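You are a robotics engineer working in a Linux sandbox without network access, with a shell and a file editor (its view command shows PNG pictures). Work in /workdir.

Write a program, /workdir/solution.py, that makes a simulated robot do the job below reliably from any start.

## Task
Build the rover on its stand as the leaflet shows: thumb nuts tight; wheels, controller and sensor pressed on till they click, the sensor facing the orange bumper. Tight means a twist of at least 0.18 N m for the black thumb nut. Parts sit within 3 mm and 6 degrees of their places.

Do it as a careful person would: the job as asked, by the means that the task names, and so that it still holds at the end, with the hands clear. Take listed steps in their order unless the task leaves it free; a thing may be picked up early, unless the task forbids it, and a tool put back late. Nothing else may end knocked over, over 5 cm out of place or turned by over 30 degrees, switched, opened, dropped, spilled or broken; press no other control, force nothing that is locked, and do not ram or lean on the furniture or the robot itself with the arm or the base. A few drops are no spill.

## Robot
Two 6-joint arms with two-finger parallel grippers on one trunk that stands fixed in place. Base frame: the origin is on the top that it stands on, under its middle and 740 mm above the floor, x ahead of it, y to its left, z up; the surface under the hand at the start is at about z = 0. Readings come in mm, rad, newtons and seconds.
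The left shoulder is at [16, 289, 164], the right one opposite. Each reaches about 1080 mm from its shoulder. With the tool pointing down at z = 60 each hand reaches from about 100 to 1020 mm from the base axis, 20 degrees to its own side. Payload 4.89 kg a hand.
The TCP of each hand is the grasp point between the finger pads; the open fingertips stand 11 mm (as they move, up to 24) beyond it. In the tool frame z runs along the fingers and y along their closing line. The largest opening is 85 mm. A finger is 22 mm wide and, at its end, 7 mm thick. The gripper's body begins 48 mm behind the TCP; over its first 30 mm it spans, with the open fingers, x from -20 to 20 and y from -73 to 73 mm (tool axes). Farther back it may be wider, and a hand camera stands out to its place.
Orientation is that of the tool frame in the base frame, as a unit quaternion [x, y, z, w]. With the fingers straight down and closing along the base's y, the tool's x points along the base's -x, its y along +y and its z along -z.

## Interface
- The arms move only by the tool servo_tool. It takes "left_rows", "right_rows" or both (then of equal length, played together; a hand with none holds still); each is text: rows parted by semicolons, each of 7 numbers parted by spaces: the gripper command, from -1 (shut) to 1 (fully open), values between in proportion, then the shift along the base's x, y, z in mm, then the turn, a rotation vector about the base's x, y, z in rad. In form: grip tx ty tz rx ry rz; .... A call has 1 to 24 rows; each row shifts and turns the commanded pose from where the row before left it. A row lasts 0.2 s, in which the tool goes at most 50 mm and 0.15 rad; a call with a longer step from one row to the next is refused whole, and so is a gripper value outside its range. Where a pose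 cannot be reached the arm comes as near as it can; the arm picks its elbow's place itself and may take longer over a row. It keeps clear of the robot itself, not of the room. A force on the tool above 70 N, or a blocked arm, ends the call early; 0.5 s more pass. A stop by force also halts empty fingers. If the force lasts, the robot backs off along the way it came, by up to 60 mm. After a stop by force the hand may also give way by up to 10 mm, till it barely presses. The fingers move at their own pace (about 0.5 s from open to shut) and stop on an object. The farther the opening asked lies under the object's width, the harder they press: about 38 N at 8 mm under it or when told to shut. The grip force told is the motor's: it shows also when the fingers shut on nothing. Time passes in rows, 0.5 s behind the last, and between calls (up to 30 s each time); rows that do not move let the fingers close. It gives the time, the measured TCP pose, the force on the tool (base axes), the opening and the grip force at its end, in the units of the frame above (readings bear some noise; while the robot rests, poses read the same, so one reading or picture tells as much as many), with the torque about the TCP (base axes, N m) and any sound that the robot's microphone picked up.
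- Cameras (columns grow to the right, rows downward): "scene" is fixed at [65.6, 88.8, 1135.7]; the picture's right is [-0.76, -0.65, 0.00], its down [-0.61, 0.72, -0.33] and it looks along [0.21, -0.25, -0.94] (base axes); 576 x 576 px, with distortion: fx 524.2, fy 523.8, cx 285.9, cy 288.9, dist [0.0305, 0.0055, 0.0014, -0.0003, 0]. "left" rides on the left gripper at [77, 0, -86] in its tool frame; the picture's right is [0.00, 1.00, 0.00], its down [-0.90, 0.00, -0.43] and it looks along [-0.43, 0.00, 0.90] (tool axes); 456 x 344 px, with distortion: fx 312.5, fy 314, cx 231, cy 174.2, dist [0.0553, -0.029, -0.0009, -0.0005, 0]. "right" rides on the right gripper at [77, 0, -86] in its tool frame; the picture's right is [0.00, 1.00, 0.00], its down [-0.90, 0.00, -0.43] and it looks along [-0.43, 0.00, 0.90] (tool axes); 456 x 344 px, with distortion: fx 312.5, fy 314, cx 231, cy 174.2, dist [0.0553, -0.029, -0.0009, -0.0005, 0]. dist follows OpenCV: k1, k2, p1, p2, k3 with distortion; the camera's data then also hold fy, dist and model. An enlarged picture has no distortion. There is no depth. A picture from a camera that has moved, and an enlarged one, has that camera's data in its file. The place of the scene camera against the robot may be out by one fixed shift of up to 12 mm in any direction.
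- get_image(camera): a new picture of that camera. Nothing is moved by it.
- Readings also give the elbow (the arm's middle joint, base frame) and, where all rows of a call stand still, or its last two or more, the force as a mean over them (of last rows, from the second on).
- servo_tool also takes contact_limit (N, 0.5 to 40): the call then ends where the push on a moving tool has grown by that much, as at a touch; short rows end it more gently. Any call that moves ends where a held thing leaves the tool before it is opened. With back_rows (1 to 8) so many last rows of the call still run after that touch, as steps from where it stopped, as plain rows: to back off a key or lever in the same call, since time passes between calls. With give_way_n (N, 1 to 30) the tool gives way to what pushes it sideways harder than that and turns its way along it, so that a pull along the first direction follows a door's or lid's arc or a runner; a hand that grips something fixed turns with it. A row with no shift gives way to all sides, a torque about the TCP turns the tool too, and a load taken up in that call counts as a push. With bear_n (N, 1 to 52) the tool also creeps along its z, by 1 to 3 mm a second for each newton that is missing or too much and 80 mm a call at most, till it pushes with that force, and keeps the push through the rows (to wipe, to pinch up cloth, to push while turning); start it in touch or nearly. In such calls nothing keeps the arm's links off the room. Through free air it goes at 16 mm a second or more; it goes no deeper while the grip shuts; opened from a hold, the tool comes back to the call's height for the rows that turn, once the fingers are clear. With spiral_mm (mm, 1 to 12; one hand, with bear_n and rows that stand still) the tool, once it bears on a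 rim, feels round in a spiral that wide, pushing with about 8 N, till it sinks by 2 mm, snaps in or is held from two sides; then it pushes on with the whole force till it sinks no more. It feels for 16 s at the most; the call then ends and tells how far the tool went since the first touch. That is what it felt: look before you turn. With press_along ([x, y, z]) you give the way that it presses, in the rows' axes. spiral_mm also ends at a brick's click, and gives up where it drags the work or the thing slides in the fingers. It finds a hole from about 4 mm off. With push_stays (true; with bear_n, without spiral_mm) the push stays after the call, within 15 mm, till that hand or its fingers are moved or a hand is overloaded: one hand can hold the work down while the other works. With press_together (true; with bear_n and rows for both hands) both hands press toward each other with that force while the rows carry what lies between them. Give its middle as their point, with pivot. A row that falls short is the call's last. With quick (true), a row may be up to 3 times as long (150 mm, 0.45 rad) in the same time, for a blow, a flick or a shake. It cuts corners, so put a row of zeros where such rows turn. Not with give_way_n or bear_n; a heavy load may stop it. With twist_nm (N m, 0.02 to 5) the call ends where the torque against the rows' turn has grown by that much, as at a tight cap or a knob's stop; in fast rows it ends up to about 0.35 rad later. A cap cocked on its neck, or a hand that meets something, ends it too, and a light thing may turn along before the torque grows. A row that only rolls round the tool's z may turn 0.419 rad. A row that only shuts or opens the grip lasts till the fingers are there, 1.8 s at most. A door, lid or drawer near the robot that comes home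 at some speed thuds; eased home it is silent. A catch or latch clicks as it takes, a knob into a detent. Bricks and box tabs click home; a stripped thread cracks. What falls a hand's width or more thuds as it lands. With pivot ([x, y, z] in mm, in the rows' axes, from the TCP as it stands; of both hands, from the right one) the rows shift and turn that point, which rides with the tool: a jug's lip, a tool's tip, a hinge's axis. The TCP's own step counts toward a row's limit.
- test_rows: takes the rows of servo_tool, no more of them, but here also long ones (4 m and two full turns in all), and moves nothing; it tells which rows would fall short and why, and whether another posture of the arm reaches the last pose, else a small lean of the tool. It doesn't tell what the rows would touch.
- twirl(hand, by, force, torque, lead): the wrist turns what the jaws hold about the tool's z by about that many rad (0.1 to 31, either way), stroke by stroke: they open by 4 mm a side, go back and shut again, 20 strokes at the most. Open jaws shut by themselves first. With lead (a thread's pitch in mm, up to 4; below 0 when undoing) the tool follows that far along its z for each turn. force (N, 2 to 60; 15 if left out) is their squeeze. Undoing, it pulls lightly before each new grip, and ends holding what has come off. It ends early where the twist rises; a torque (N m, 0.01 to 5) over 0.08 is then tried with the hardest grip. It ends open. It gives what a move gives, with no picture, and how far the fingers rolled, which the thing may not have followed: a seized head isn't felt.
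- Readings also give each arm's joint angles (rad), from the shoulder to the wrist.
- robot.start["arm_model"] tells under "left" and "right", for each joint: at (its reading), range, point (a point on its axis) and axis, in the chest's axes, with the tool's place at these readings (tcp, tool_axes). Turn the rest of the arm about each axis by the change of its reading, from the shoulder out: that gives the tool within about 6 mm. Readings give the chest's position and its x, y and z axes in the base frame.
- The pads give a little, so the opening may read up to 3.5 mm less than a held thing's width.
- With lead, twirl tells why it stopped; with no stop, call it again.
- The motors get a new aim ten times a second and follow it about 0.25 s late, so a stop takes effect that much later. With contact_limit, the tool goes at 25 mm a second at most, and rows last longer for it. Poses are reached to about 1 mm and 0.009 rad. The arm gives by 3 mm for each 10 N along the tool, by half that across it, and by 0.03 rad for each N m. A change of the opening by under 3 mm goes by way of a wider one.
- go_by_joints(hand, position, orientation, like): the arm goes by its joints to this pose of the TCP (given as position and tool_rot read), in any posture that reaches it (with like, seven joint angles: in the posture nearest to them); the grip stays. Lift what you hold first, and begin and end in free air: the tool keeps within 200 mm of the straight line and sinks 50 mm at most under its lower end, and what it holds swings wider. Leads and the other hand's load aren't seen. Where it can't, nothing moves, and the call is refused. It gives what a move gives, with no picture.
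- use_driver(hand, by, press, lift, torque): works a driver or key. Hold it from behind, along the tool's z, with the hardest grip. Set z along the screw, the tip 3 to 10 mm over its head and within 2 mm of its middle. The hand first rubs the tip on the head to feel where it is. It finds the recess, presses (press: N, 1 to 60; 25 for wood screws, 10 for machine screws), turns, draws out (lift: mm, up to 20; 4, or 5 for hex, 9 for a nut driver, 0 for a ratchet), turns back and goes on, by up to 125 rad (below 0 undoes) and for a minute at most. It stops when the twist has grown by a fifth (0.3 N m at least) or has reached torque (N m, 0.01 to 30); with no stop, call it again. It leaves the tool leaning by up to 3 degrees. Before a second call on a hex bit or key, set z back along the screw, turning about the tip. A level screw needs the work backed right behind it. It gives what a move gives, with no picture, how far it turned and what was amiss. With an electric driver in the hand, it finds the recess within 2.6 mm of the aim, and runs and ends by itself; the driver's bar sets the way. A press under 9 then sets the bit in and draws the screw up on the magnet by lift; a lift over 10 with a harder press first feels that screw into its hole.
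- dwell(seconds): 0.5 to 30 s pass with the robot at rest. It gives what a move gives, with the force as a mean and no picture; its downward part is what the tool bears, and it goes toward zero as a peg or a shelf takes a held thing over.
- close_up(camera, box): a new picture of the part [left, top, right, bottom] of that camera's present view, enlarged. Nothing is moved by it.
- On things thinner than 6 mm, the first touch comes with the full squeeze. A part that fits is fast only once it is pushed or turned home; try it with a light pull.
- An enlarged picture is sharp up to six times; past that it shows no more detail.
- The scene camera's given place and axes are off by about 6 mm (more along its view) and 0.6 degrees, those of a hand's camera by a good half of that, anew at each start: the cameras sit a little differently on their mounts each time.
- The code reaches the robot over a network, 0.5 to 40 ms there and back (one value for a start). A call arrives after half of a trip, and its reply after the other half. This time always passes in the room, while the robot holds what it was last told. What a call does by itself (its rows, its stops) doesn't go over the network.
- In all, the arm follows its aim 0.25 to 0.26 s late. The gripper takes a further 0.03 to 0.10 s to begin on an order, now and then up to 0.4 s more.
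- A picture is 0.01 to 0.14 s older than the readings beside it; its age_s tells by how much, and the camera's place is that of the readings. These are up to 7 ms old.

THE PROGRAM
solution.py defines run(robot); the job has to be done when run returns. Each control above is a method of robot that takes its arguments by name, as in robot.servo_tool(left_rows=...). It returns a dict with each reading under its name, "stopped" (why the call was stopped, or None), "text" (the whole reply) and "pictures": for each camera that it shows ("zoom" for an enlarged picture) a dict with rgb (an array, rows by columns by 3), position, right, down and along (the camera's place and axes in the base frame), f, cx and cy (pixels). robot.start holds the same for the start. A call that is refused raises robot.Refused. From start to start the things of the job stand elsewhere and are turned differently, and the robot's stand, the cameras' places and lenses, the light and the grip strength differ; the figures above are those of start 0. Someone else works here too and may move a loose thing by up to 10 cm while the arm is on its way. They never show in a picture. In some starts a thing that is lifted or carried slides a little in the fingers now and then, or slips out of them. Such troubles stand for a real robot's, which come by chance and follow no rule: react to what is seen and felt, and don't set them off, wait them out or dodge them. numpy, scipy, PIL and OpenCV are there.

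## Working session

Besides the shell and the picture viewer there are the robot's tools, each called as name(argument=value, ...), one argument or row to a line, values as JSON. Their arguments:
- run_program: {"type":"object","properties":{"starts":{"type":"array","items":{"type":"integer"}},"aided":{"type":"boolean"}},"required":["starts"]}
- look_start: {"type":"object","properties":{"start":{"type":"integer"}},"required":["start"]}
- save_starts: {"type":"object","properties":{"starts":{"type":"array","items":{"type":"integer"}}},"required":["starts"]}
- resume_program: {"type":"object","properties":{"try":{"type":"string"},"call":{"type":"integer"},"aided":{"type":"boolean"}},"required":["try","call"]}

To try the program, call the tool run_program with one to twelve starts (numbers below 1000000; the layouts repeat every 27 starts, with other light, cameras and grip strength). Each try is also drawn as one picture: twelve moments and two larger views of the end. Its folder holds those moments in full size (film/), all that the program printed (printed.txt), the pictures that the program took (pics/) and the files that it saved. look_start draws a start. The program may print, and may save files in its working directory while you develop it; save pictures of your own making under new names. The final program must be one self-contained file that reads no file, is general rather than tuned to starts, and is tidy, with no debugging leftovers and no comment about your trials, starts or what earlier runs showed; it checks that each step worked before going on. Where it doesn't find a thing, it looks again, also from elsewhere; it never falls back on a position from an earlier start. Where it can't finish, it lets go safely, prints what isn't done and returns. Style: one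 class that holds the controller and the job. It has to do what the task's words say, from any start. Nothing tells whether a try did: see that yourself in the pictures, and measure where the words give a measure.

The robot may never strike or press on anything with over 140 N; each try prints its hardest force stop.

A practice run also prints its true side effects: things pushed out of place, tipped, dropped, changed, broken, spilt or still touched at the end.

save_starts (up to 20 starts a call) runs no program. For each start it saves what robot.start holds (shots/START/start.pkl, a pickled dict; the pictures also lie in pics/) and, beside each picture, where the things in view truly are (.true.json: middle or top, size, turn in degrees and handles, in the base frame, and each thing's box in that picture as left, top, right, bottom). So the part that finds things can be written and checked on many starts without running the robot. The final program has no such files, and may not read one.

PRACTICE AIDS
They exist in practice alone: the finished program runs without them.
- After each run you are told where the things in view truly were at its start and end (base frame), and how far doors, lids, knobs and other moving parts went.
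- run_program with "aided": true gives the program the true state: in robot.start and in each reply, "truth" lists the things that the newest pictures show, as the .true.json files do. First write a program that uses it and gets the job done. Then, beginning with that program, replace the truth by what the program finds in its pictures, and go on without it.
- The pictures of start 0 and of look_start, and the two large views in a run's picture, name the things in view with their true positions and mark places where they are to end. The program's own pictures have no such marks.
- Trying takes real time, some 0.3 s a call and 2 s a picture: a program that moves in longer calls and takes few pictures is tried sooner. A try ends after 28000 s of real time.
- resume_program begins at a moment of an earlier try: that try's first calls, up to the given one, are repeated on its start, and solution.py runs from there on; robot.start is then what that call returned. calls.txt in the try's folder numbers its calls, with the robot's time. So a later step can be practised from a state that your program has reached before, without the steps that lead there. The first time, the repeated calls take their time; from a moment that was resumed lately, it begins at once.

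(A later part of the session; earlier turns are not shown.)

View /workdir/runs/031_start17/film.png

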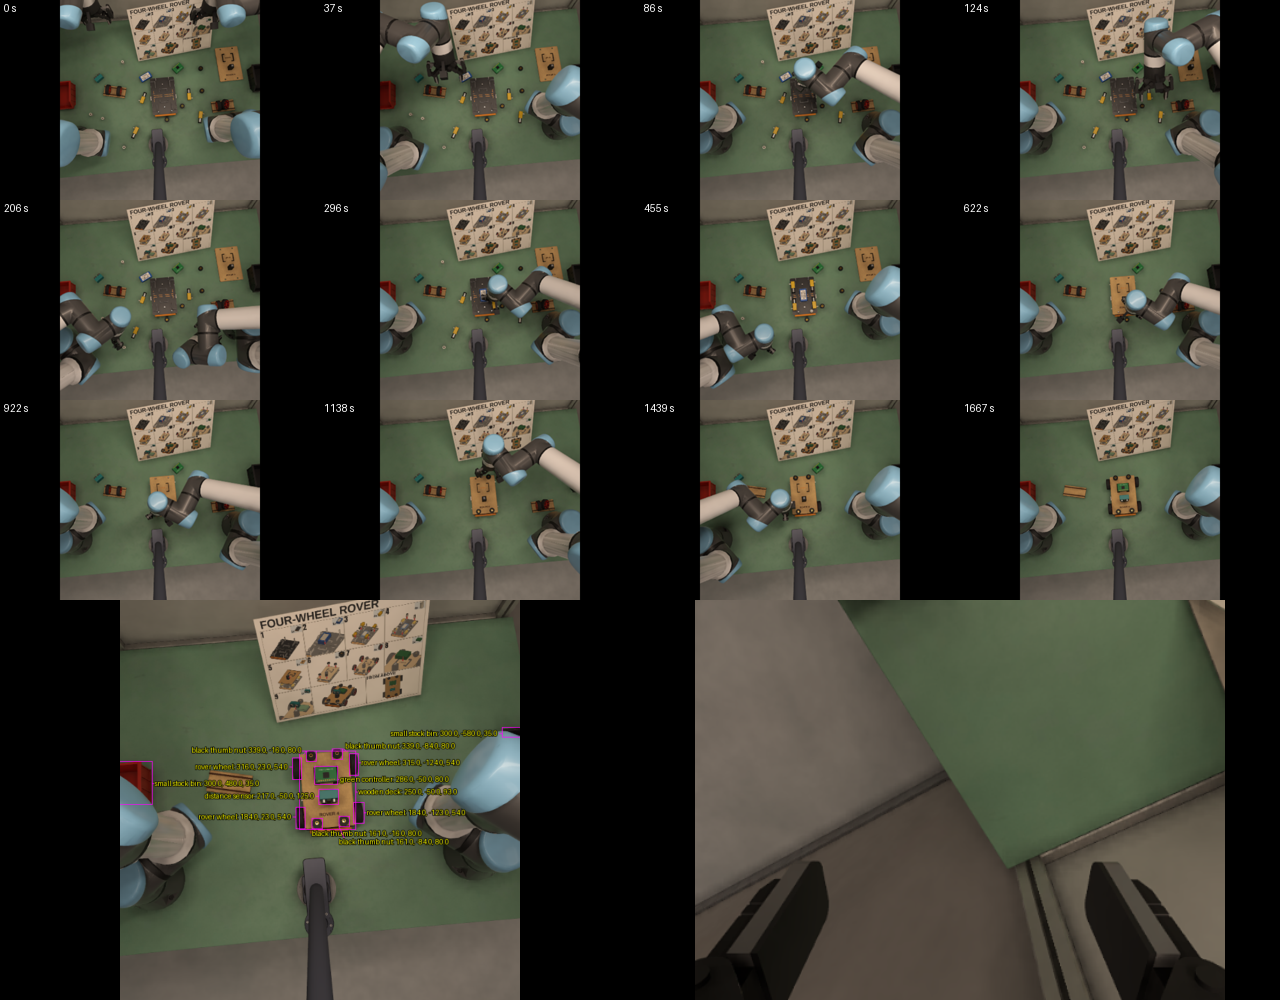

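```bash
cd /workdir && for s in 17 44 120 118 115; do echo "== $s"; grep -E 'PLAN|SEARCH|found|SHORT|left the tool|FAILED|stop:' runs/031_start$s/printed.txt | grep -v 'torque asked' | cut -c1-150 | awk 'NR>0' | grep -v 'found' | head -70; done
```

```text
== 17
[111] SEARCH wheel None
   #206 SHORT: right hand out of reach, approached as far as the arm can: row 2 (row 2: the arm would meet the robot's body; short by 23.0 mm and 0.03
   #212 SHORT: right hand out of reach, approached as far as the arm can: row 2 (row 2: the arm would meet the robot's body; short by 27.0 mm and 0.03
   #218 SHORT: right hand out of reach, approached as far as the arm can: row 2 (row 2: the arm would meet the robot's body; short by 22.0 mm and 0.03
[235] PLAN battery right cost 1.7 from [373.  38.   9.] lean 1 0 roll -15 46 tcp [ 0.   0.  18.5] w 68 82 76
[268] PLAN motor right cost 0.5 from [ 252. -190.   11.] lean 0 0 roll -25 -41 tcp [-17.5   0.   17.7] w 18.7 32.7 26.7
[301] PLAN motor right cost 2.2 from [256.  60.  11.] lean 0 0 roll -74 -52 tcp [-17.5   0.  -21.7] w 18.7 32.7 26.7
[328] PLAN motor right cost 4.7 from [ 122. -236.   11.] lean 20 20 roll -61 -45 tcp [-17.5  -7.4 -20.4] w 18.7 32.7 22.7
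[360] PLAN motor left cost 1.5 from [ 72. 118.  11.] lean 0 0 roll 35 46 tcp [-17.5   0.   17.7] w 18.7 32.7 26.7
[394] PLAN spacer left cost 2.0 from [471. 160.  11.] lean 0 0 roll 4 34 tcp [-0.   0.  25.8] w 15 29 23
[433] PLAN spacer left cost 3.4 from [  3. 178.  11.] lean 15 15 roll 20 80 tcp [ 4.7 -4.7 24.9] w 15 29 23
[472] PLAN spacer left cost 4.2 from [163. 283.  11.] lean 30 30 roll -26 79 tcp [ 7.7 -7.7 18.9] w 15 29 23
[507] PLAN spacer left cost 3.5 from [190. 346.  11.] lean 30 30 roll -48 -2 tcp [ 5.4 -9.4 18.9] w 15 29 23
[550] PLAN deck right cost 0.9 from [ 410. -436.    2.] lean 0 0 roll -62 -137 tcp [-27.    0.   35.6] w 22 36 30
[583] PLAN nut right cost 0.0 from [ 394. -273.    9.] lean 0 0 roll 0 -6 tcp [-0.  -0.  20.3] w 26 40 34
[765] PLAN nut right cost 0.1 from [ 191. -146.    9.] lean 0 0 roll 50 3 tcp [ 0.   0.  20.3] w 26 40 34
[926] PLAN nut right cost 2.6 from [ 265. -263.    9.] lean 0 0 roll -1 -3 tcp [-0.   0.  20.3] w 26 40 34
   #694 stop: stopped in row 20 (right hand): the held thing left the tool; the commanded pose is now the measured one
[944] SEARCH nut [338.65 -83.1   95.22]
[963] PLAN nut right cost 11.1 from [125. -57.   9.] lean 0 0 roll -58 -3 tcp [-0.   0.  20.3] w 26 40 34
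[1137] PLAN nut right cost 12.5 from [ 356. -141.   13.] lean 30 30 roll -102 10 tcp [18.4 10.6  3. ] w 26 40 34
[1160] PLAN nut right cost 8.6 from [ 350. -205.   13.] lean 0 0 roll -15 45 tcp [17.3 -0.   3. ] w 26 40 34
[1180] PLAN nut right cost 5.9 from [ 350. -205.   13.] lean 30 60 roll -147 -43 tcp [18.4 -0.  13.6] w 26 40 34
[1204] PLAN nut right cost 0.0 from [ 350. -205.    9.] lean 0 0 roll 0 5 tcp [-0.  -0.  20.3] w 26 40 34
[1379] PLAN wheel left cost 1.5 from [314. 244.  34.] lean 0 0 roll 86 -26 tcp [ 7.5 -0.   3.5] w 56 70 64
[1418] PLAN wheel left cost 1.3 from [300. 185.  34.] lean 0 0 roll -83 -37 tcp [ 7.5 -0.   3.5] w 56 70 64
[1463] PLAN wheel right cost 13.0 from [ 172. -335.   34.] lean 42 33 roll 82 56 tcp [16.  -9.2  1.5] w 56 70 64
   #963 stop: stopped in row 1 (right hand): it sank and bears again, or is held from two sides; the commanded pose is now t
[1505] SEARCH wheel [ 316.77 -124.78   54.65]
[1521] PLAN wheel right cost 3.8 from [ 176. -372.   31.] lean 54 0 roll 52 -135 tcp [ 6.5 -3.7  3.5] w 56 70 64
[1531] SEARCH wheel [ 176.02 -372.21   31.4 ]
[1546] PLAN wheel right cost 4.6 from [ 182. -361.   20.] lean 50 30 roll 16 -144 tcp [10.4  2.8  9.7] w 56 70 64
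[1589] PLAN controller right cost 1.1 from [ 408. -146.    8.] lean 0 0 roll -75 49 tcp [-0.   0.  20.3] w 40 54 48
[1624] PLAN sensor left cost 0.7 from [388. 295.  14.] lean 0 0 roll 37 -125 tcp [-0.   0.  15.2] w 46 60 54
== 44
[113] SEARCH wheel None
[233] PLAN battery right cost 1.7 from [372.  37.   9.] lean 1 0 roll -15 46 tcp [ 0.   0.  18.5] w 68 82 76
[261] SEARCH battery [372.54  37.51   9.45]
[288] PLAN battery left cost 2.0 from [364.   3.  10.] lean 0 0 roll 61 -37 tcp [ 0.   0.  18.5] w 68 82 76
[329] PLAN motor right cost 0.8 from [ 252. -189.   11.] lean 0 0 roll -26 -41 tcp [-17.5   0.   17.7] w 18.7 32.7 26.7
[354] PLAN motor right cost 4.5 from [ 121. -237.   11.] lean 20 20 roll 119 -43 tcp [-17.5  -7.4 -20.4] w 18.7 32.7 22.7
[386] PLAN motor right cost 19.0 from [255.  60.  11.] lean 0 0 roll 14 58 tcp [ 0.   0.  12.1] w 63 77 71
[392] PLAN motor right cost 3.1 from [255.  59.  10.] lean 0 0 roll -74 145 tcp [-17.5   0.  -21.7] w 18.7 32.7 26.7
[435] PLAN motor left cost 1.5 from [ 71. 118.  11.] lean 0 0 roll 35 46 tcp [-17.5   0.   17.7] w 18.7 32.7 26.7
[473] PLAN spacer left cost 2.0 from [470. 160.  11.] lean 0 0 roll 5 34 tcp [-0.   0.  25.8] w 15 29 23
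[513] PLAN spacer left cost 3.4 from [  2. 178.  11.] lean 15 15 roll 19 80 tcp [ 4.7 -4.7 24.9] w 15 29 23
[546] PLAN spacer left cost 4.2 from [162. 283.  11.] lean 30 30 roll -24 79 tcp [ 7.7 -7.7 18.9] w 15 29 23
[582] PLAN spacer left cost 4.2 from [189. 346.  11.] lean 30 30 roll -45 -2 tcp [ 7.7 -7.7 18.9] w 15 29 23
[622] PLAN deck right cost 0.9 from [ 409. -437.    2.] lean 0 0 roll -61 -137 tcp [-27.    0.   35.6] w 22 36 30
[651] PLAN nut right cost 0.0 from [ 393. -273.    9.] lean 0 0 roll -2 -6 tcp [-0.  -0.  20.3] w 26 40 34
[815] PLAN nut right cost 0.1 from [ 191. -145.    9.] lean 0 0 roll 51 3 tcp [ 0.   0.  20.3] w 26 40 34
[976] PLAN nut right cost 2.8 from [ 265. -264.    9.] lean 0 0 roll -2 -2 tcp [-0.   0.  20.3] w 26 40 34
[1140] PLAN nut right cost 11.7 from [124. -56.   9.] lean 0 0 roll -56 5 tcp [-0.   0.  20.3] w 26 32 34
[1316] PLAN wheel left cost 1.5 from [313. 244.  34.] lean 0 0 roll 86 -26 tcp [ 7.5 -0.   3.5] w 56 70 64
[1351] PLAN wheel left cost 1.3 from [299. 186.  34.] lean 0 0 roll -82 -36 tcp [ 7.5 -0.   3.5] w 56 70 64
[1403] PLAN wheel right cost 13.3 from [ 171. -337.   34.] lean 42 33 roll 82 56 tcp [16.  -9.2  1.5] w 56 70 64
   #908 stop: stopped in row 1 (right hand): it sank and bears again, or is held from two sides; the commanded pose is now t
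   #933 stop: stopped in row 1 (right hand): it sank and bears again, or is held from two sides; the commanded pose is now t
   #950 stop: stopped in row 1 (right hand): it sank and bears again, or is held from two sides; the commanded pose is now t
[1513] PLAN wheel right cost 1.3 from [ 320. -215.   28.] lean 0 0 roll 74 61 tcp [ 7.5 -0.   3.5] w 56 70 64
[1538] PLAN wheel right cost 3.8 from [ 176. -372.   31.] lean 54 0 roll 52 -135 tcp [ 6.5 -3.7  3.5] w 56 70 64
[1545] SEARCH wheel [ 175.96 -372.4    31.11]
[1560] PLAN wheel right cost 4.7 from [ 182. -366.   19.] lean 36 45 roll -156 33 tcp [ 6.2  6.2 12.3] w 56 70 64
[1602] PLAN controller right cost 1.1 from [ 408. -146.    8.] lean 0 0 roll -75 49 tcp [-0.   0.  20.3] w 40 54 48
[1642] PLAN sensor left cost 0.7 from [387. 295.  14.] lean 0 0 roll 37 -125 tcp [-0.   0.  15.2] w 46 60 54
== 120
[132] PLAN battery left cost 2.9 from [127. 197.   9.] lean 15 15 roll -31 34 tcp [-6.3  0.  23.7] w 37 51 45
[166] PLAN motor left cost 2.9 from [238. -35.  11.] lean 0 0 roll -32 -42 tcp [ 0.   0.  20.1] w 63 77 71
[194] PLAN motor left cost 2.3 from [289. 163.  11.] lean 0 0 roll 4 36 tcp [-17.5   0.  -21.7] w 18.7 32.7 26.7
[220] PLAN motor left cost 5.6 from [113. -20.  11.] lean 15 15 roll -121 -143 tcp [-12.9   0.  -17.1] w 18.7 32.7 26.7
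[255] PLAN motor left cost 2.7 from [200. 191.  11.] lean 15 15 roll 21 27 tcp [-12.9   0.   17.1] w 18.7 32.7 26.7
[288] PLAN spacer left cost 2.0 from [197. 140.  11.] lean 0 0 roll -8 22 tcp [-0.   0.  25.8] w 15 29 23
[324] PLAN spacer left cost 2.1 from [148.  90.  11.] lean 0 0 roll 21 74 tcp [ 0.  -0.  25.8] w 15 29 23
[358] PLAN spacer left cost 0.3 from [496. 292.  11.] lean 0 0 roll 6 66 tcp [-0.  -0.  17.8] w 15 29 23
[395] PLAN spacer left cost 0.2 from [398. 206.  11.] lean 0 0 roll -7 -1 tcp [-0.   0.  17.8] w 15 29 23
[434] PLAN deck right cost 0.6 from [ 507. -293.    1.] lean 0 0 roll 100 39 tcp [-27.    0.   35.6] w 22 36 30
[464] PLAN nut right cost 0.0 from [423. -77.   9.] lean 0 0 roll 35 6 tcp [-0.  -0.  20.3] w 26 40 34
   #523 stop: stopped in row 2 (right hand): the force on the tool changed by as much as was asked; the commanded pose now l
[503] SEARCH nut [211.56  15.67  79.49]
[595] PLAN nut left cost 0.0 from [211.  16.  85.] lean 0 0 roll -1 -1 tcp [ 0.  -0.  20.3] w 26 40 34
[740] PLAN nut left cost 0.0 from [446. 227.   9.] lean 0 0 roll -1 -1 tcp [-0.   0.  20.3] w 26 40 34
   #684 stop: stopped in row 9 (left hand): the held thing left the tool; the commanded pose is now the measured one
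[762] SEARCH nut [342.44 153.43  85.38]
[776] PLAN nut left cost 0.0 from [405. 188.   9.] lean 0 0 roll -40 -1 tcp [-0.   0.  20.3] w 26 40 34
[952] PLAN nut right cost 3.3 from [ 217. -362.    9.] lean 30 30 roll 34 9 tcp [ 7.5  4.3 18. ] w 26 40 34
[977] PLAN nut right cost 0.0 from [ 385. -360.    9.] lean 0 0 roll 13 -9 tcp [-0.  -0.  20.3] w 26 40 34
[1148] PLAN nut right cost 1.6 from [ 152. -232.    9.] lean 15 15 roll 35 -8 tcp [ 2.2  3.9 19.7] w 26 40 34
[1176] PLAN nut right cost 0.0 from [ 210. -125.    9.] lean 0 0 roll 6 1 tcp [-0.  -0.  20.3] w 26 40 34
   #892 stop: stopped in row 11 (right hand): the held thing left the tool; the commanded pose is now the measured one
[1190] SEARCH nut [364.98 -48.95  68.65]
[1203] PLAN nut right cost 22.1 from [335. -26.   9.] lean 15 15 roll 56 18 tcp [ -3.9   3.9 -17.6] w 26 40 34
[1232] PLAN nut right cost 17.7 from [ 335. -105.    9.] lean 30 60 roll 157 -38 tcp [  3.9  -0.  -18.7] w 26 40 34
[1258] PLAN nut right cost 8.2 from [ 335. -105.   13.] lean 47 45 roll 89 -28 tcp [19.3 -5.2 12.4] w 26 40 34
   #971 SHORT: right hand out of reach, approached as far as the arm can: row 5 (row 5: the arm would meet the robot's body; short by 13.0 mm and 0.0 
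[1286] PLAN nut right cost 0.0 from [ 335. -105.    9.] lean 0 0 roll -0 1 tcp [-0.   0.  20.3] w 26 40 34
[1444] PLAN wheel right cost 1.3 from [ 311. -215.   34.] lean 0 0 roll 75 42 tcp [ 7.5 -0.   3.5] w 56 70 64
[1479] PLAN wheel right cost 1.3 from [ 310. -275.   34.] lean 0 0 roll -93 31 tcp [ 7.5 -0.   3.5] w 56 70 64
[1526] PLAN wheel left cost 20.0 from [228. 325.  34.] lean 21 33 roll -83 123 tcp [17.7  4.7  6.4] w 56 70 64
   #1122 stop: stopped in row 11 (left hand): the held thing left the tool; the commanded pose is now the measured one
[1552] SEARCH wheel [338.44 219.35  41.02]
[1566] PLAN wheel left cost 3.3 from [222. 384.  33.] lean 30 0 roll 73 -49 tcp [10.8  6.2  3.5] w 56 70 64
[1609] PLAN wheel left cost 4.7 from [327. 226.  13.] lean 45 45 roll -12 -94 tcp [ 7.6 -4.4 12.3] w 56 70 64
[1644] PLAN controller left cost 1.0 from [464.  75.   8.] lean 0 0 roll 6 -54 tcp [-0.   0.  20.3] w 40 54 48
[1677] PLAN sensor left cost 0.1 from [395. 298.  14.] lean 0 0 roll 38 42 tcp [-0.   0.  15.2] w 46 60 54
== 118
[112] PLAN battery left cost 5.0 from [142. 313.   9.] lean 30 30 roll 152 61 tcp [-12.3   0.   21.2] w 37 51 45
[153] PLAN motor right cost 0.8 from [ 320. -200.   11.] lean 0 0 roll -37 -36 tcp [-17.5   0.   17.7] w 18.7 32.7 26.7
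[182] PLAN motor right cost 0.5 from [273.  84.  11.] lean 0 0 roll -58 -47 tcp [-17.5   0.  -17.7] w 18.7 32.7 26.7
[211] PLAN motor right cost 0.9 from [ 182. -157.   11.] lean 0 0 roll -36 -31 tcp [-17.5   0.  -17.7] w 18.7 32.7 26.7
[239] PLAN motor right cost 1.1 from [151. 125.  11.] lean 0 0 roll 84 138 tcp [-17.5   0.   17.7] w 18.7 32.7 26.7
[267] PLAN spacer right cost 2.1 from [171.  33.  11.] lean 0 0 roll 17 -74 tcp [-0.  -0.  25.8] w 15 29 23
[323] PLAN spacer left cost 2.5 from [459. 224.  11.] lean 0 0 roll -4 84 tcp [-0.   0.  25.8] w 15 29 23
[359] PLAN spacer left cost 0.3 from [434. 259.  11.] lean 0 0 roll -3 74 tcp [-0.   0.  17.8] w 15 29 23
[388] PLAN spacer left cost 2.0 from [237. 286.  11.] lean 15 15 roll -11 8 tcp [ 4.6 -0.  17.2] w 15 29 23
[428] PLAN deck right cost 0.5 from [ 423. -379.    2.] lean 0 0 roll -76 48 tcp [-27.    0.   35.6] w 22 36 30
[461] PLAN nut right cost 0.0 from [ 476. -156.    9.] lean 0 0 roll -1 1 tcp [-0.  -0.  20.3] w 26 40 34
[625] PLAN nut right cost 0.0 from [492. -91.   9.] lean 0 0 roll 7 -7 tcp [-0.  -0.  20.3] w 26 40 34
[785] PLAN nut right cost 0.9 from [ 231. -214.    9.] lean 0 0 roll 2 1 tcp [-0.  -0.  20.3] w 26 40 34
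   #575 stop: stopped in row 18 (right hand): the held thing left the tool; the commanded pose is now the measured one
[806] SEARCH nut [ 418.05 -104.33   92.11]
[820] PLAN nut right cost 3.5 from [406. -65.   9.] lean 15 15 roll -25 36 tcp [12.6 -0.  21.1] w 26 40 34
[855] PLAN nut right cost 0.0 from [ 470. -145.    9.] lean 0 0 roll -3 1 tcp [-0.   0.  20.3] w 26 40 34
[1019] PLAN nut right cost 14.9 from [ 404. -233.    9.] lean 60 30 roll -19 -55 tcp [ 14.2  -0.  -13.9] w 26 40 34
[1041] PLAN nut right cost 4.5 from [ 405. -235.   13.] lean 60 30 roll -23 -54 tcp [10.6 -0.  21.4] w 26 40 34
[1064] PLAN nut right cost 0.0 from [ 405. -235.    9.] lean 0 0 roll 7 -6 tcp [-0.  -0.  20.3] w 26 40 34
[1240] PLAN wheel left cost 1.7 from [318. 250.  34.] lean 0 0 roll 111 -31 tcp [ 7.5 -0.   3.5] w 56 70 64
[1273] PLAN wheel left cost 1.2 from [332. 192.  34.] lean 0 0 roll -59 -42 tcp [ 7.5 -0.   3.5] w 56 70 64
   #816 stop: stopped in row 1 (left hand): it sank and bears again, or is held from two sides; the commanded pose is now th
[1310] PLAN wheel right cost 2.3 from [ 266. -440.   34.] lean 15 0 roll -30 -115 tcp [ 7.2 -1.9  3.5] w 56 70 64
   #842 stop: stopped in row 20 (right hand): the held thing left the tool; the commanded pose is now the measured one
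[1333] SEARCH wheel [ 364.5  -141.94   75.16]
[1347] PLAN wheel right cost 1.4 from [ 361. -196.   28.] lean 0 0 roll 79 65 tcp [ 7.5 -0.   3.5] w 56 70 64
[1386] PLAN wheel right cost 3.0 from [ 233. -389.   34.] lean 21 15 roll 149 -136 tcp [ 7.  -1.9  5.4] w 56 70 64
[1424] PLAN controller right cost 3.9 from [92. 55.  8.] lean 15 15 roll 122 61 tcp [-5.3  0.  19.6] w 40 54 48
[1469] PLAN sensor left cost 1.5 from [365. 366.  14.] lean 1 0 roll 34 141 tcp [ 4.2  0.  18. ] w 30.4 44.4 38.4
== 115
[129] PLAN battery left cost 4.2 from [309. 369.   9.] lean 15 15 roll -40 -37 tcp [ 0.  -4.8 17.8] w 68 82 76
[158] PLAN motor left cost 0.7 from [141. 110.  11.] lean 0 0 roll -100 54 tcp [-17.5   0.   17.7] w 18.7 32.7 26.7
[198] PLAN motor left cost 3.1 from [142. -42.  11.] lean 15 15 roll 104 54 tcp [-12.9   0.  -17.1] w 18.7 32.7 26.7
[227] PLAN motor right cost 3.0 from [ 253. -256.   11.] lean 15 15 roll -10 -27 tcp [-12.9   0.  -17.1] w 18.7 32.7 26.7
[256] PLAN motor right cost 2.9 from [ 210. -137.   11.] lean 15 15 roll 83 -51 tcp [ 0.   3.1 11.7] w 63 77 71
[285] PLAN motor right cost 0.9 from [ 330. -230.   11.] lean 0 0 roll 51 -42 tcp [-17.5   0.   17.7] w 18.7 32.7 26.7
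[329] PLAN spacer left cost 2.3 from [377. 257.  11.] lean 0 0 roll -0 29 tcp [-0.   0.  25.8] w 15 29 23
[365] PLAN spacer left cost 2.2 from [241. 182.  11.] lean 0 0 roll 6 84 tcp [-0.   0.  25.8] w 15 29 23
[396] PLAN spacer left cost 0.3 from [439. 203.  11.] lean 0 0 roll 3 74 tcp [-0.   0.  17.8] w 15 29 23
[432] PLAN spacer left cost 5.3 from [ 78. -19.  11.] lean 45 45 roll 24 -16 tcp [15.8 -9.1 18.2] w 15 29 23
[475] PLAN deck right cost 0.8 from [ 438. -385.    2.] lean 0 0 roll 127 48 tcp [-27.    0.   35.6] w 22 36 30
[506] PLAN nut right cost 0.0 from [ 418. -258.    9.] lean 0 0 roll 5 0 tcp [-0.  -0.  20.3] w 26 40 34
[525] SEARCH nut [ 417.02 -257.21    9.03]
[541] PLAN nut right cost 0.0 from [ 369. -317.    9.] lean 0 0 roll -2 0 tcp [ 0.   0.  20.3] w 26 40 34
   #555 stop: stopped in row 3 (right hand): the force on the tool changed by as much as was asked; the commanded pose now l
[717] PLAN nut right cost 0.0 from [451. -34.   9.] lean 0 0 roll -11 -7 tcp [-0.  -0.  20.3] w 26 40 34
   #603 stop: stopped in row 3 (right hand): the force on the tool changed by as much as was asked; the commanded pose now l
[882] PLAN nut right cost 0.1 from [ 376. -150.    9.] lean 0 0 roll 63 1 tcp [ 0.   0.  20.3] w 26 40 34
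   #650 stop: stopped in row 3 (right hand): the force on the tool changed by as much as was asked; the commanded pose now l
[1050] PLAN nut right cost 2.4 from [ 254. -424.    9.] lean 15 15 roll -149 -44 tcp [ 4.5 -0.  19.7] w 26 40 34
[1082] PLAN nut right cost 0.0 from [ 390. -425.    9.] lean 0 0 roll -5 -6 tcp [-0.  -0.  20.3] w 26 40 34
[1245] PLAN wheel right cost 3.9 from [ 141. -257.   34.] lean 21 15 roll 66 46 tcp [17.7 -4.7  6.4] w 56 70 64
   #784 stop: stopped in row 1 (right hand): it sank and bears again, or is held from two sides; the commanded pose is now t
[1307] PLAN wheel left cost 4.1 from [192. 276.  34.] lean 15 15 roll -53 -37 tcp [18.3 -0.   6.4] w 56 70 64
[1344] PLAN wheel left cost 7.1 from [176. 333.  34.] lean 33 33 roll -65 130 tcp [17.8  4.8  1.5] w 56 70 64
   #860 stop: stopped in row 1 (left hand): it sank and bears again, or is held from two sides; the commanded pose is now th
[1417] PLAN wheel right cost 6.4 from [ 141. -317.   34.] lean 61 61 roll 24 -37 tcp [  3.6   1.  -10. ] w 56 70 64
   #908 SHORT: right hand out of reach, approached as far as the arm can: row 2 (row 2: the arm would meet the robot's body; short by 3.0 mm and 0.0 r
[1455] PLAN wheel right cost 1.5 from [ 320. -215.   28.] lean 0 0 roll 135 48 tcp [ 7.5 -0.   3.5] w 56 70 64
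[1493] PLAN controller right cost 1.0 from [440.  43.   8.] lean 0 0 roll 28 54 tcp [-0.   0.  20.3] w 40 54 48
[1519] PLAN sensor right cost 0.1 from [284.  91.  14.] lean 0 0 roll 40 48 tcp [ 4.2  0.  18. ] w 30.4 44.4 38.4
   #1015 stop: stopped in row 1 (right hand): it sank and bears again, or is held from two sides; the commanded pose is now t
```

```bash
cd /workdir && grep -E '^\[1(3[7-9]|4|5)' runs/031_start17/printed.txt | cut -c1-200 | head -120; ls runs/031_start17 | head -20
```

```text
[138]   weigh wheel [479.  81.  28.] 0 0.25
[141]   weigh wheel [ 38. 249.  28.] 0 0.46
[141]   weigh wheel [332. 265.  28.] 0 0.25
[147]   weigh wheel [ 103. -228.   28.] 0 0.25
[152]   weigh wheel [  85. -335.   28.] 0 0.46
[1379] PLAN wheel left cost 1.5 from [314. 244.  34.] lean 0 0 roll 86 -26 tcp [ 7.5 -0.   3.5] w 56 70 64
[1384]   sight o70 a1.00 s1.00 [-0.91 -0.11 -0.09] [ 0.1  -0.02 -0.06]
[1403]   grip o71 a0.94 s0.78 [-0.02  0.41  0.18] [-0.   -0.43  0.04]
[1403]   chassis o72 a0.88 s0.18 [ 0.06 -0.27 -0.  ] [ 0.   -0.   -0.03]
[1413]    in gap 0.6 [-67.3 -79.7  18.1] F [-0.5, 0.2, -0.5] T [-0.01, 0.02, -0.04] o 55.6 22.5
[1414]    push gap 0.7 [-67.4 -79.8  18.1] F [0.4, -0.4, -0.7] T [0.01, 0.01, -0.02] o 55.6 23.0
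[1414]    push gap -0.4 [-67.4 -78.7  18.2] F [-0.8, -1.4, 0.0] T [-0.05, 0.02, -0.03] o 55.6 22.4
[1415]    push gap -1.1 [-67.2 -78.   18.4] F [-0.5, -1.3, -0.5] T [0.01, 0.01, -0.01] o 55.6 22.7
[1418]   seat o73 a0.99 s0.41 [-0.47  0.59 -1.14] [ 2.43 -0.02  0.04]
[1418] DONE front left wheel
[1418] PLAN wheel left cost 1.3 from [300. 185.  34.] lean 0 0 roll -83 -37 tcp [ 7.5 -0.   3.5] w 56 70 64
[1428]   sight o74 a0.98 s1.00 [ 0.53  0.43 -0.07] [ 0.03 -0.01 -0.19]
[1440]   grip o75 a0.95 s0.86 [-0.03  0.41  0.16] [-0.   -0.21  0.03]
[1440]   chassis o76 a0.83 s0.02 [ 0.13 -0.23  0.  ] [0.   0.   0.01]
[1446]    in gap -0.7 [-67.6  78.1  18.8] F [-0.5, 0.3, 0.3] T [-0.04, -0.02, -0.01] o 55.2 23.0
[1449]   seat o77 a0.96 s1.00 [-0.81 -0.46 -0.69] [-2.79 -0.    0.09]
[1449] DONE front right wheel
[1463] PLAN wheel right cost 13.0 from [ 172. -335.   34.] lean 42 33 roll 82 56 tcp [16.  -9.2  1.5] w 56 70 64
[1470]   sight o78 a0.70 s1.00 [-0.38 -0.8   0.02] [-0.05 -0.01 -0.33]
[1483]   grip o79 a0.96 s0.97 [0.51 0.06 0.08] [-0.01 -0.19  0.25]
[1483]   chassis o80 a0.81 s0.06 [-0.19  0.68  0.  ] [-0.   -0.    0.22]
[1494]    in gap 6.8 [ 70.8 -83.5  30. ] F [0.5, -0.3, 0.6] T [0.01, 0.01, -0.02] o 55.2 22.5
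[1501]    spiral gap 0.7 [ 68.6 -77.4  33.3] F [-0.7, -1.4, -2.5] T [-0.08, 0.0, 0.04] o 55.2 22.7
[1504]   seat o81 a0.64 s0.95 [-0.11 -0.51 -0.12] [-1.41 -0.03 -0.11]
[1505] SEARCH wheel [ 316.77 -124.78   54.65]
[1508]   weigh wheel [ 318. -125.   28.] 0 0.93
[1521]   locate wheel o82 [ 316.45 -126.03   54.09   71.2   -71.16   66.68] up [ 1.    0.01 -0.05] a0.93 s0.98 610
[1521]   found wheel [ 316.5 -126.    54.1] 0.93
[1521] DONE rear left wheel
[1521] PLAN wheel right cost 3.8 from [ 176. -372.   31.] lean 54 0 roll 52 -135 tcp [ 6.5 -3.7  3.5] w 56 70 64
[1530]   sight o85 a0.30 s1.00 [-1.91 -0.57  0.01] [0.57 1.45 1.46]
[1531] SEARCH wheel [ 176.02 -372.21   31.4 ]
[1534]   weigh wheel [ 183. -360.   28.] 0 0.81
[1534]   weigh wheel [  -3. -338.   28.] 0 0.68
[1534]   weigh wheel [  65. -171.   28.] 0 0.35
[1534]   weigh wheel [ -32. -228.   28.] 0 0.25
[1546]   locate wheel o86 [ 182.21 -360.68   19.68    0.91   -9.6    -6.14] up [0.17 0.02 0.99] a0.99 s1.00 622
[1546]   found wheel [ 182.2 -360.7   19.7] 0.99
[1546] PLAN wheel right cost 4.6 from [ 182. -361.   20.] lean 50 30 roll 16 -144 tcp [10.4  2.8  9.7] w 56 70 64
[1556]   sight o89 a0.97 s1.00 [ 0.    0.04 -0.05] [ 0.05 -0.07  0.01]
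[1575]   grip o90 a0.96 s0.98 [ 0.54 -0.12  0.31] [ 0.01 -0.47  0.07]
[1575]   chassis o91 a0.76 s0.13 [-0.34 -0.13  0.  ] [ 0.   -0.   -0.01]
[1585]    in gap 1.1 [66.  86.  22.5] F [0.9, 0.9, -0.6] T [0.04, 0.0, -0.01] o 55.8 23.0
[1585]    push gap 0.1 [65.8 85.  22.6] F [-0.8, -0.2, 0.0] T [0.01, 0.07, 0.03] o 55.8 22.8
[1589]   seat o92 a0.95 s1.00 [ 0.13 -0.43 -0.66] [-3.18 -0.02 -0.3 ]
[1589] DONE rear right wheel
[1589] SAVED seat17 call 1046
[1589] PLAN controller right cost 1.1 from [ 408. -146.    8.] lean 0 0 roll -75 49 tcp [-0.   0.  20.3] w 40 54 48
[1593]   sight o93 a0.99 s1.00 [-0.7  -0.79 -0.11] [ 0.01  0.01 -0.17]
calls.txt
film
film.png
grip13.pkl
grip17.pkl
grip21.pkl
grip25.pkl
grip29.pkl
grip33.pkl
grip37.pkl
grip41.pkl
grip45.pkl
grip49.pkl
grip5.pkl
grip57.pkl
grip61.pkl
grip63.pkl
grip65.pkl
grip67.pkl
grip71.pkl
```

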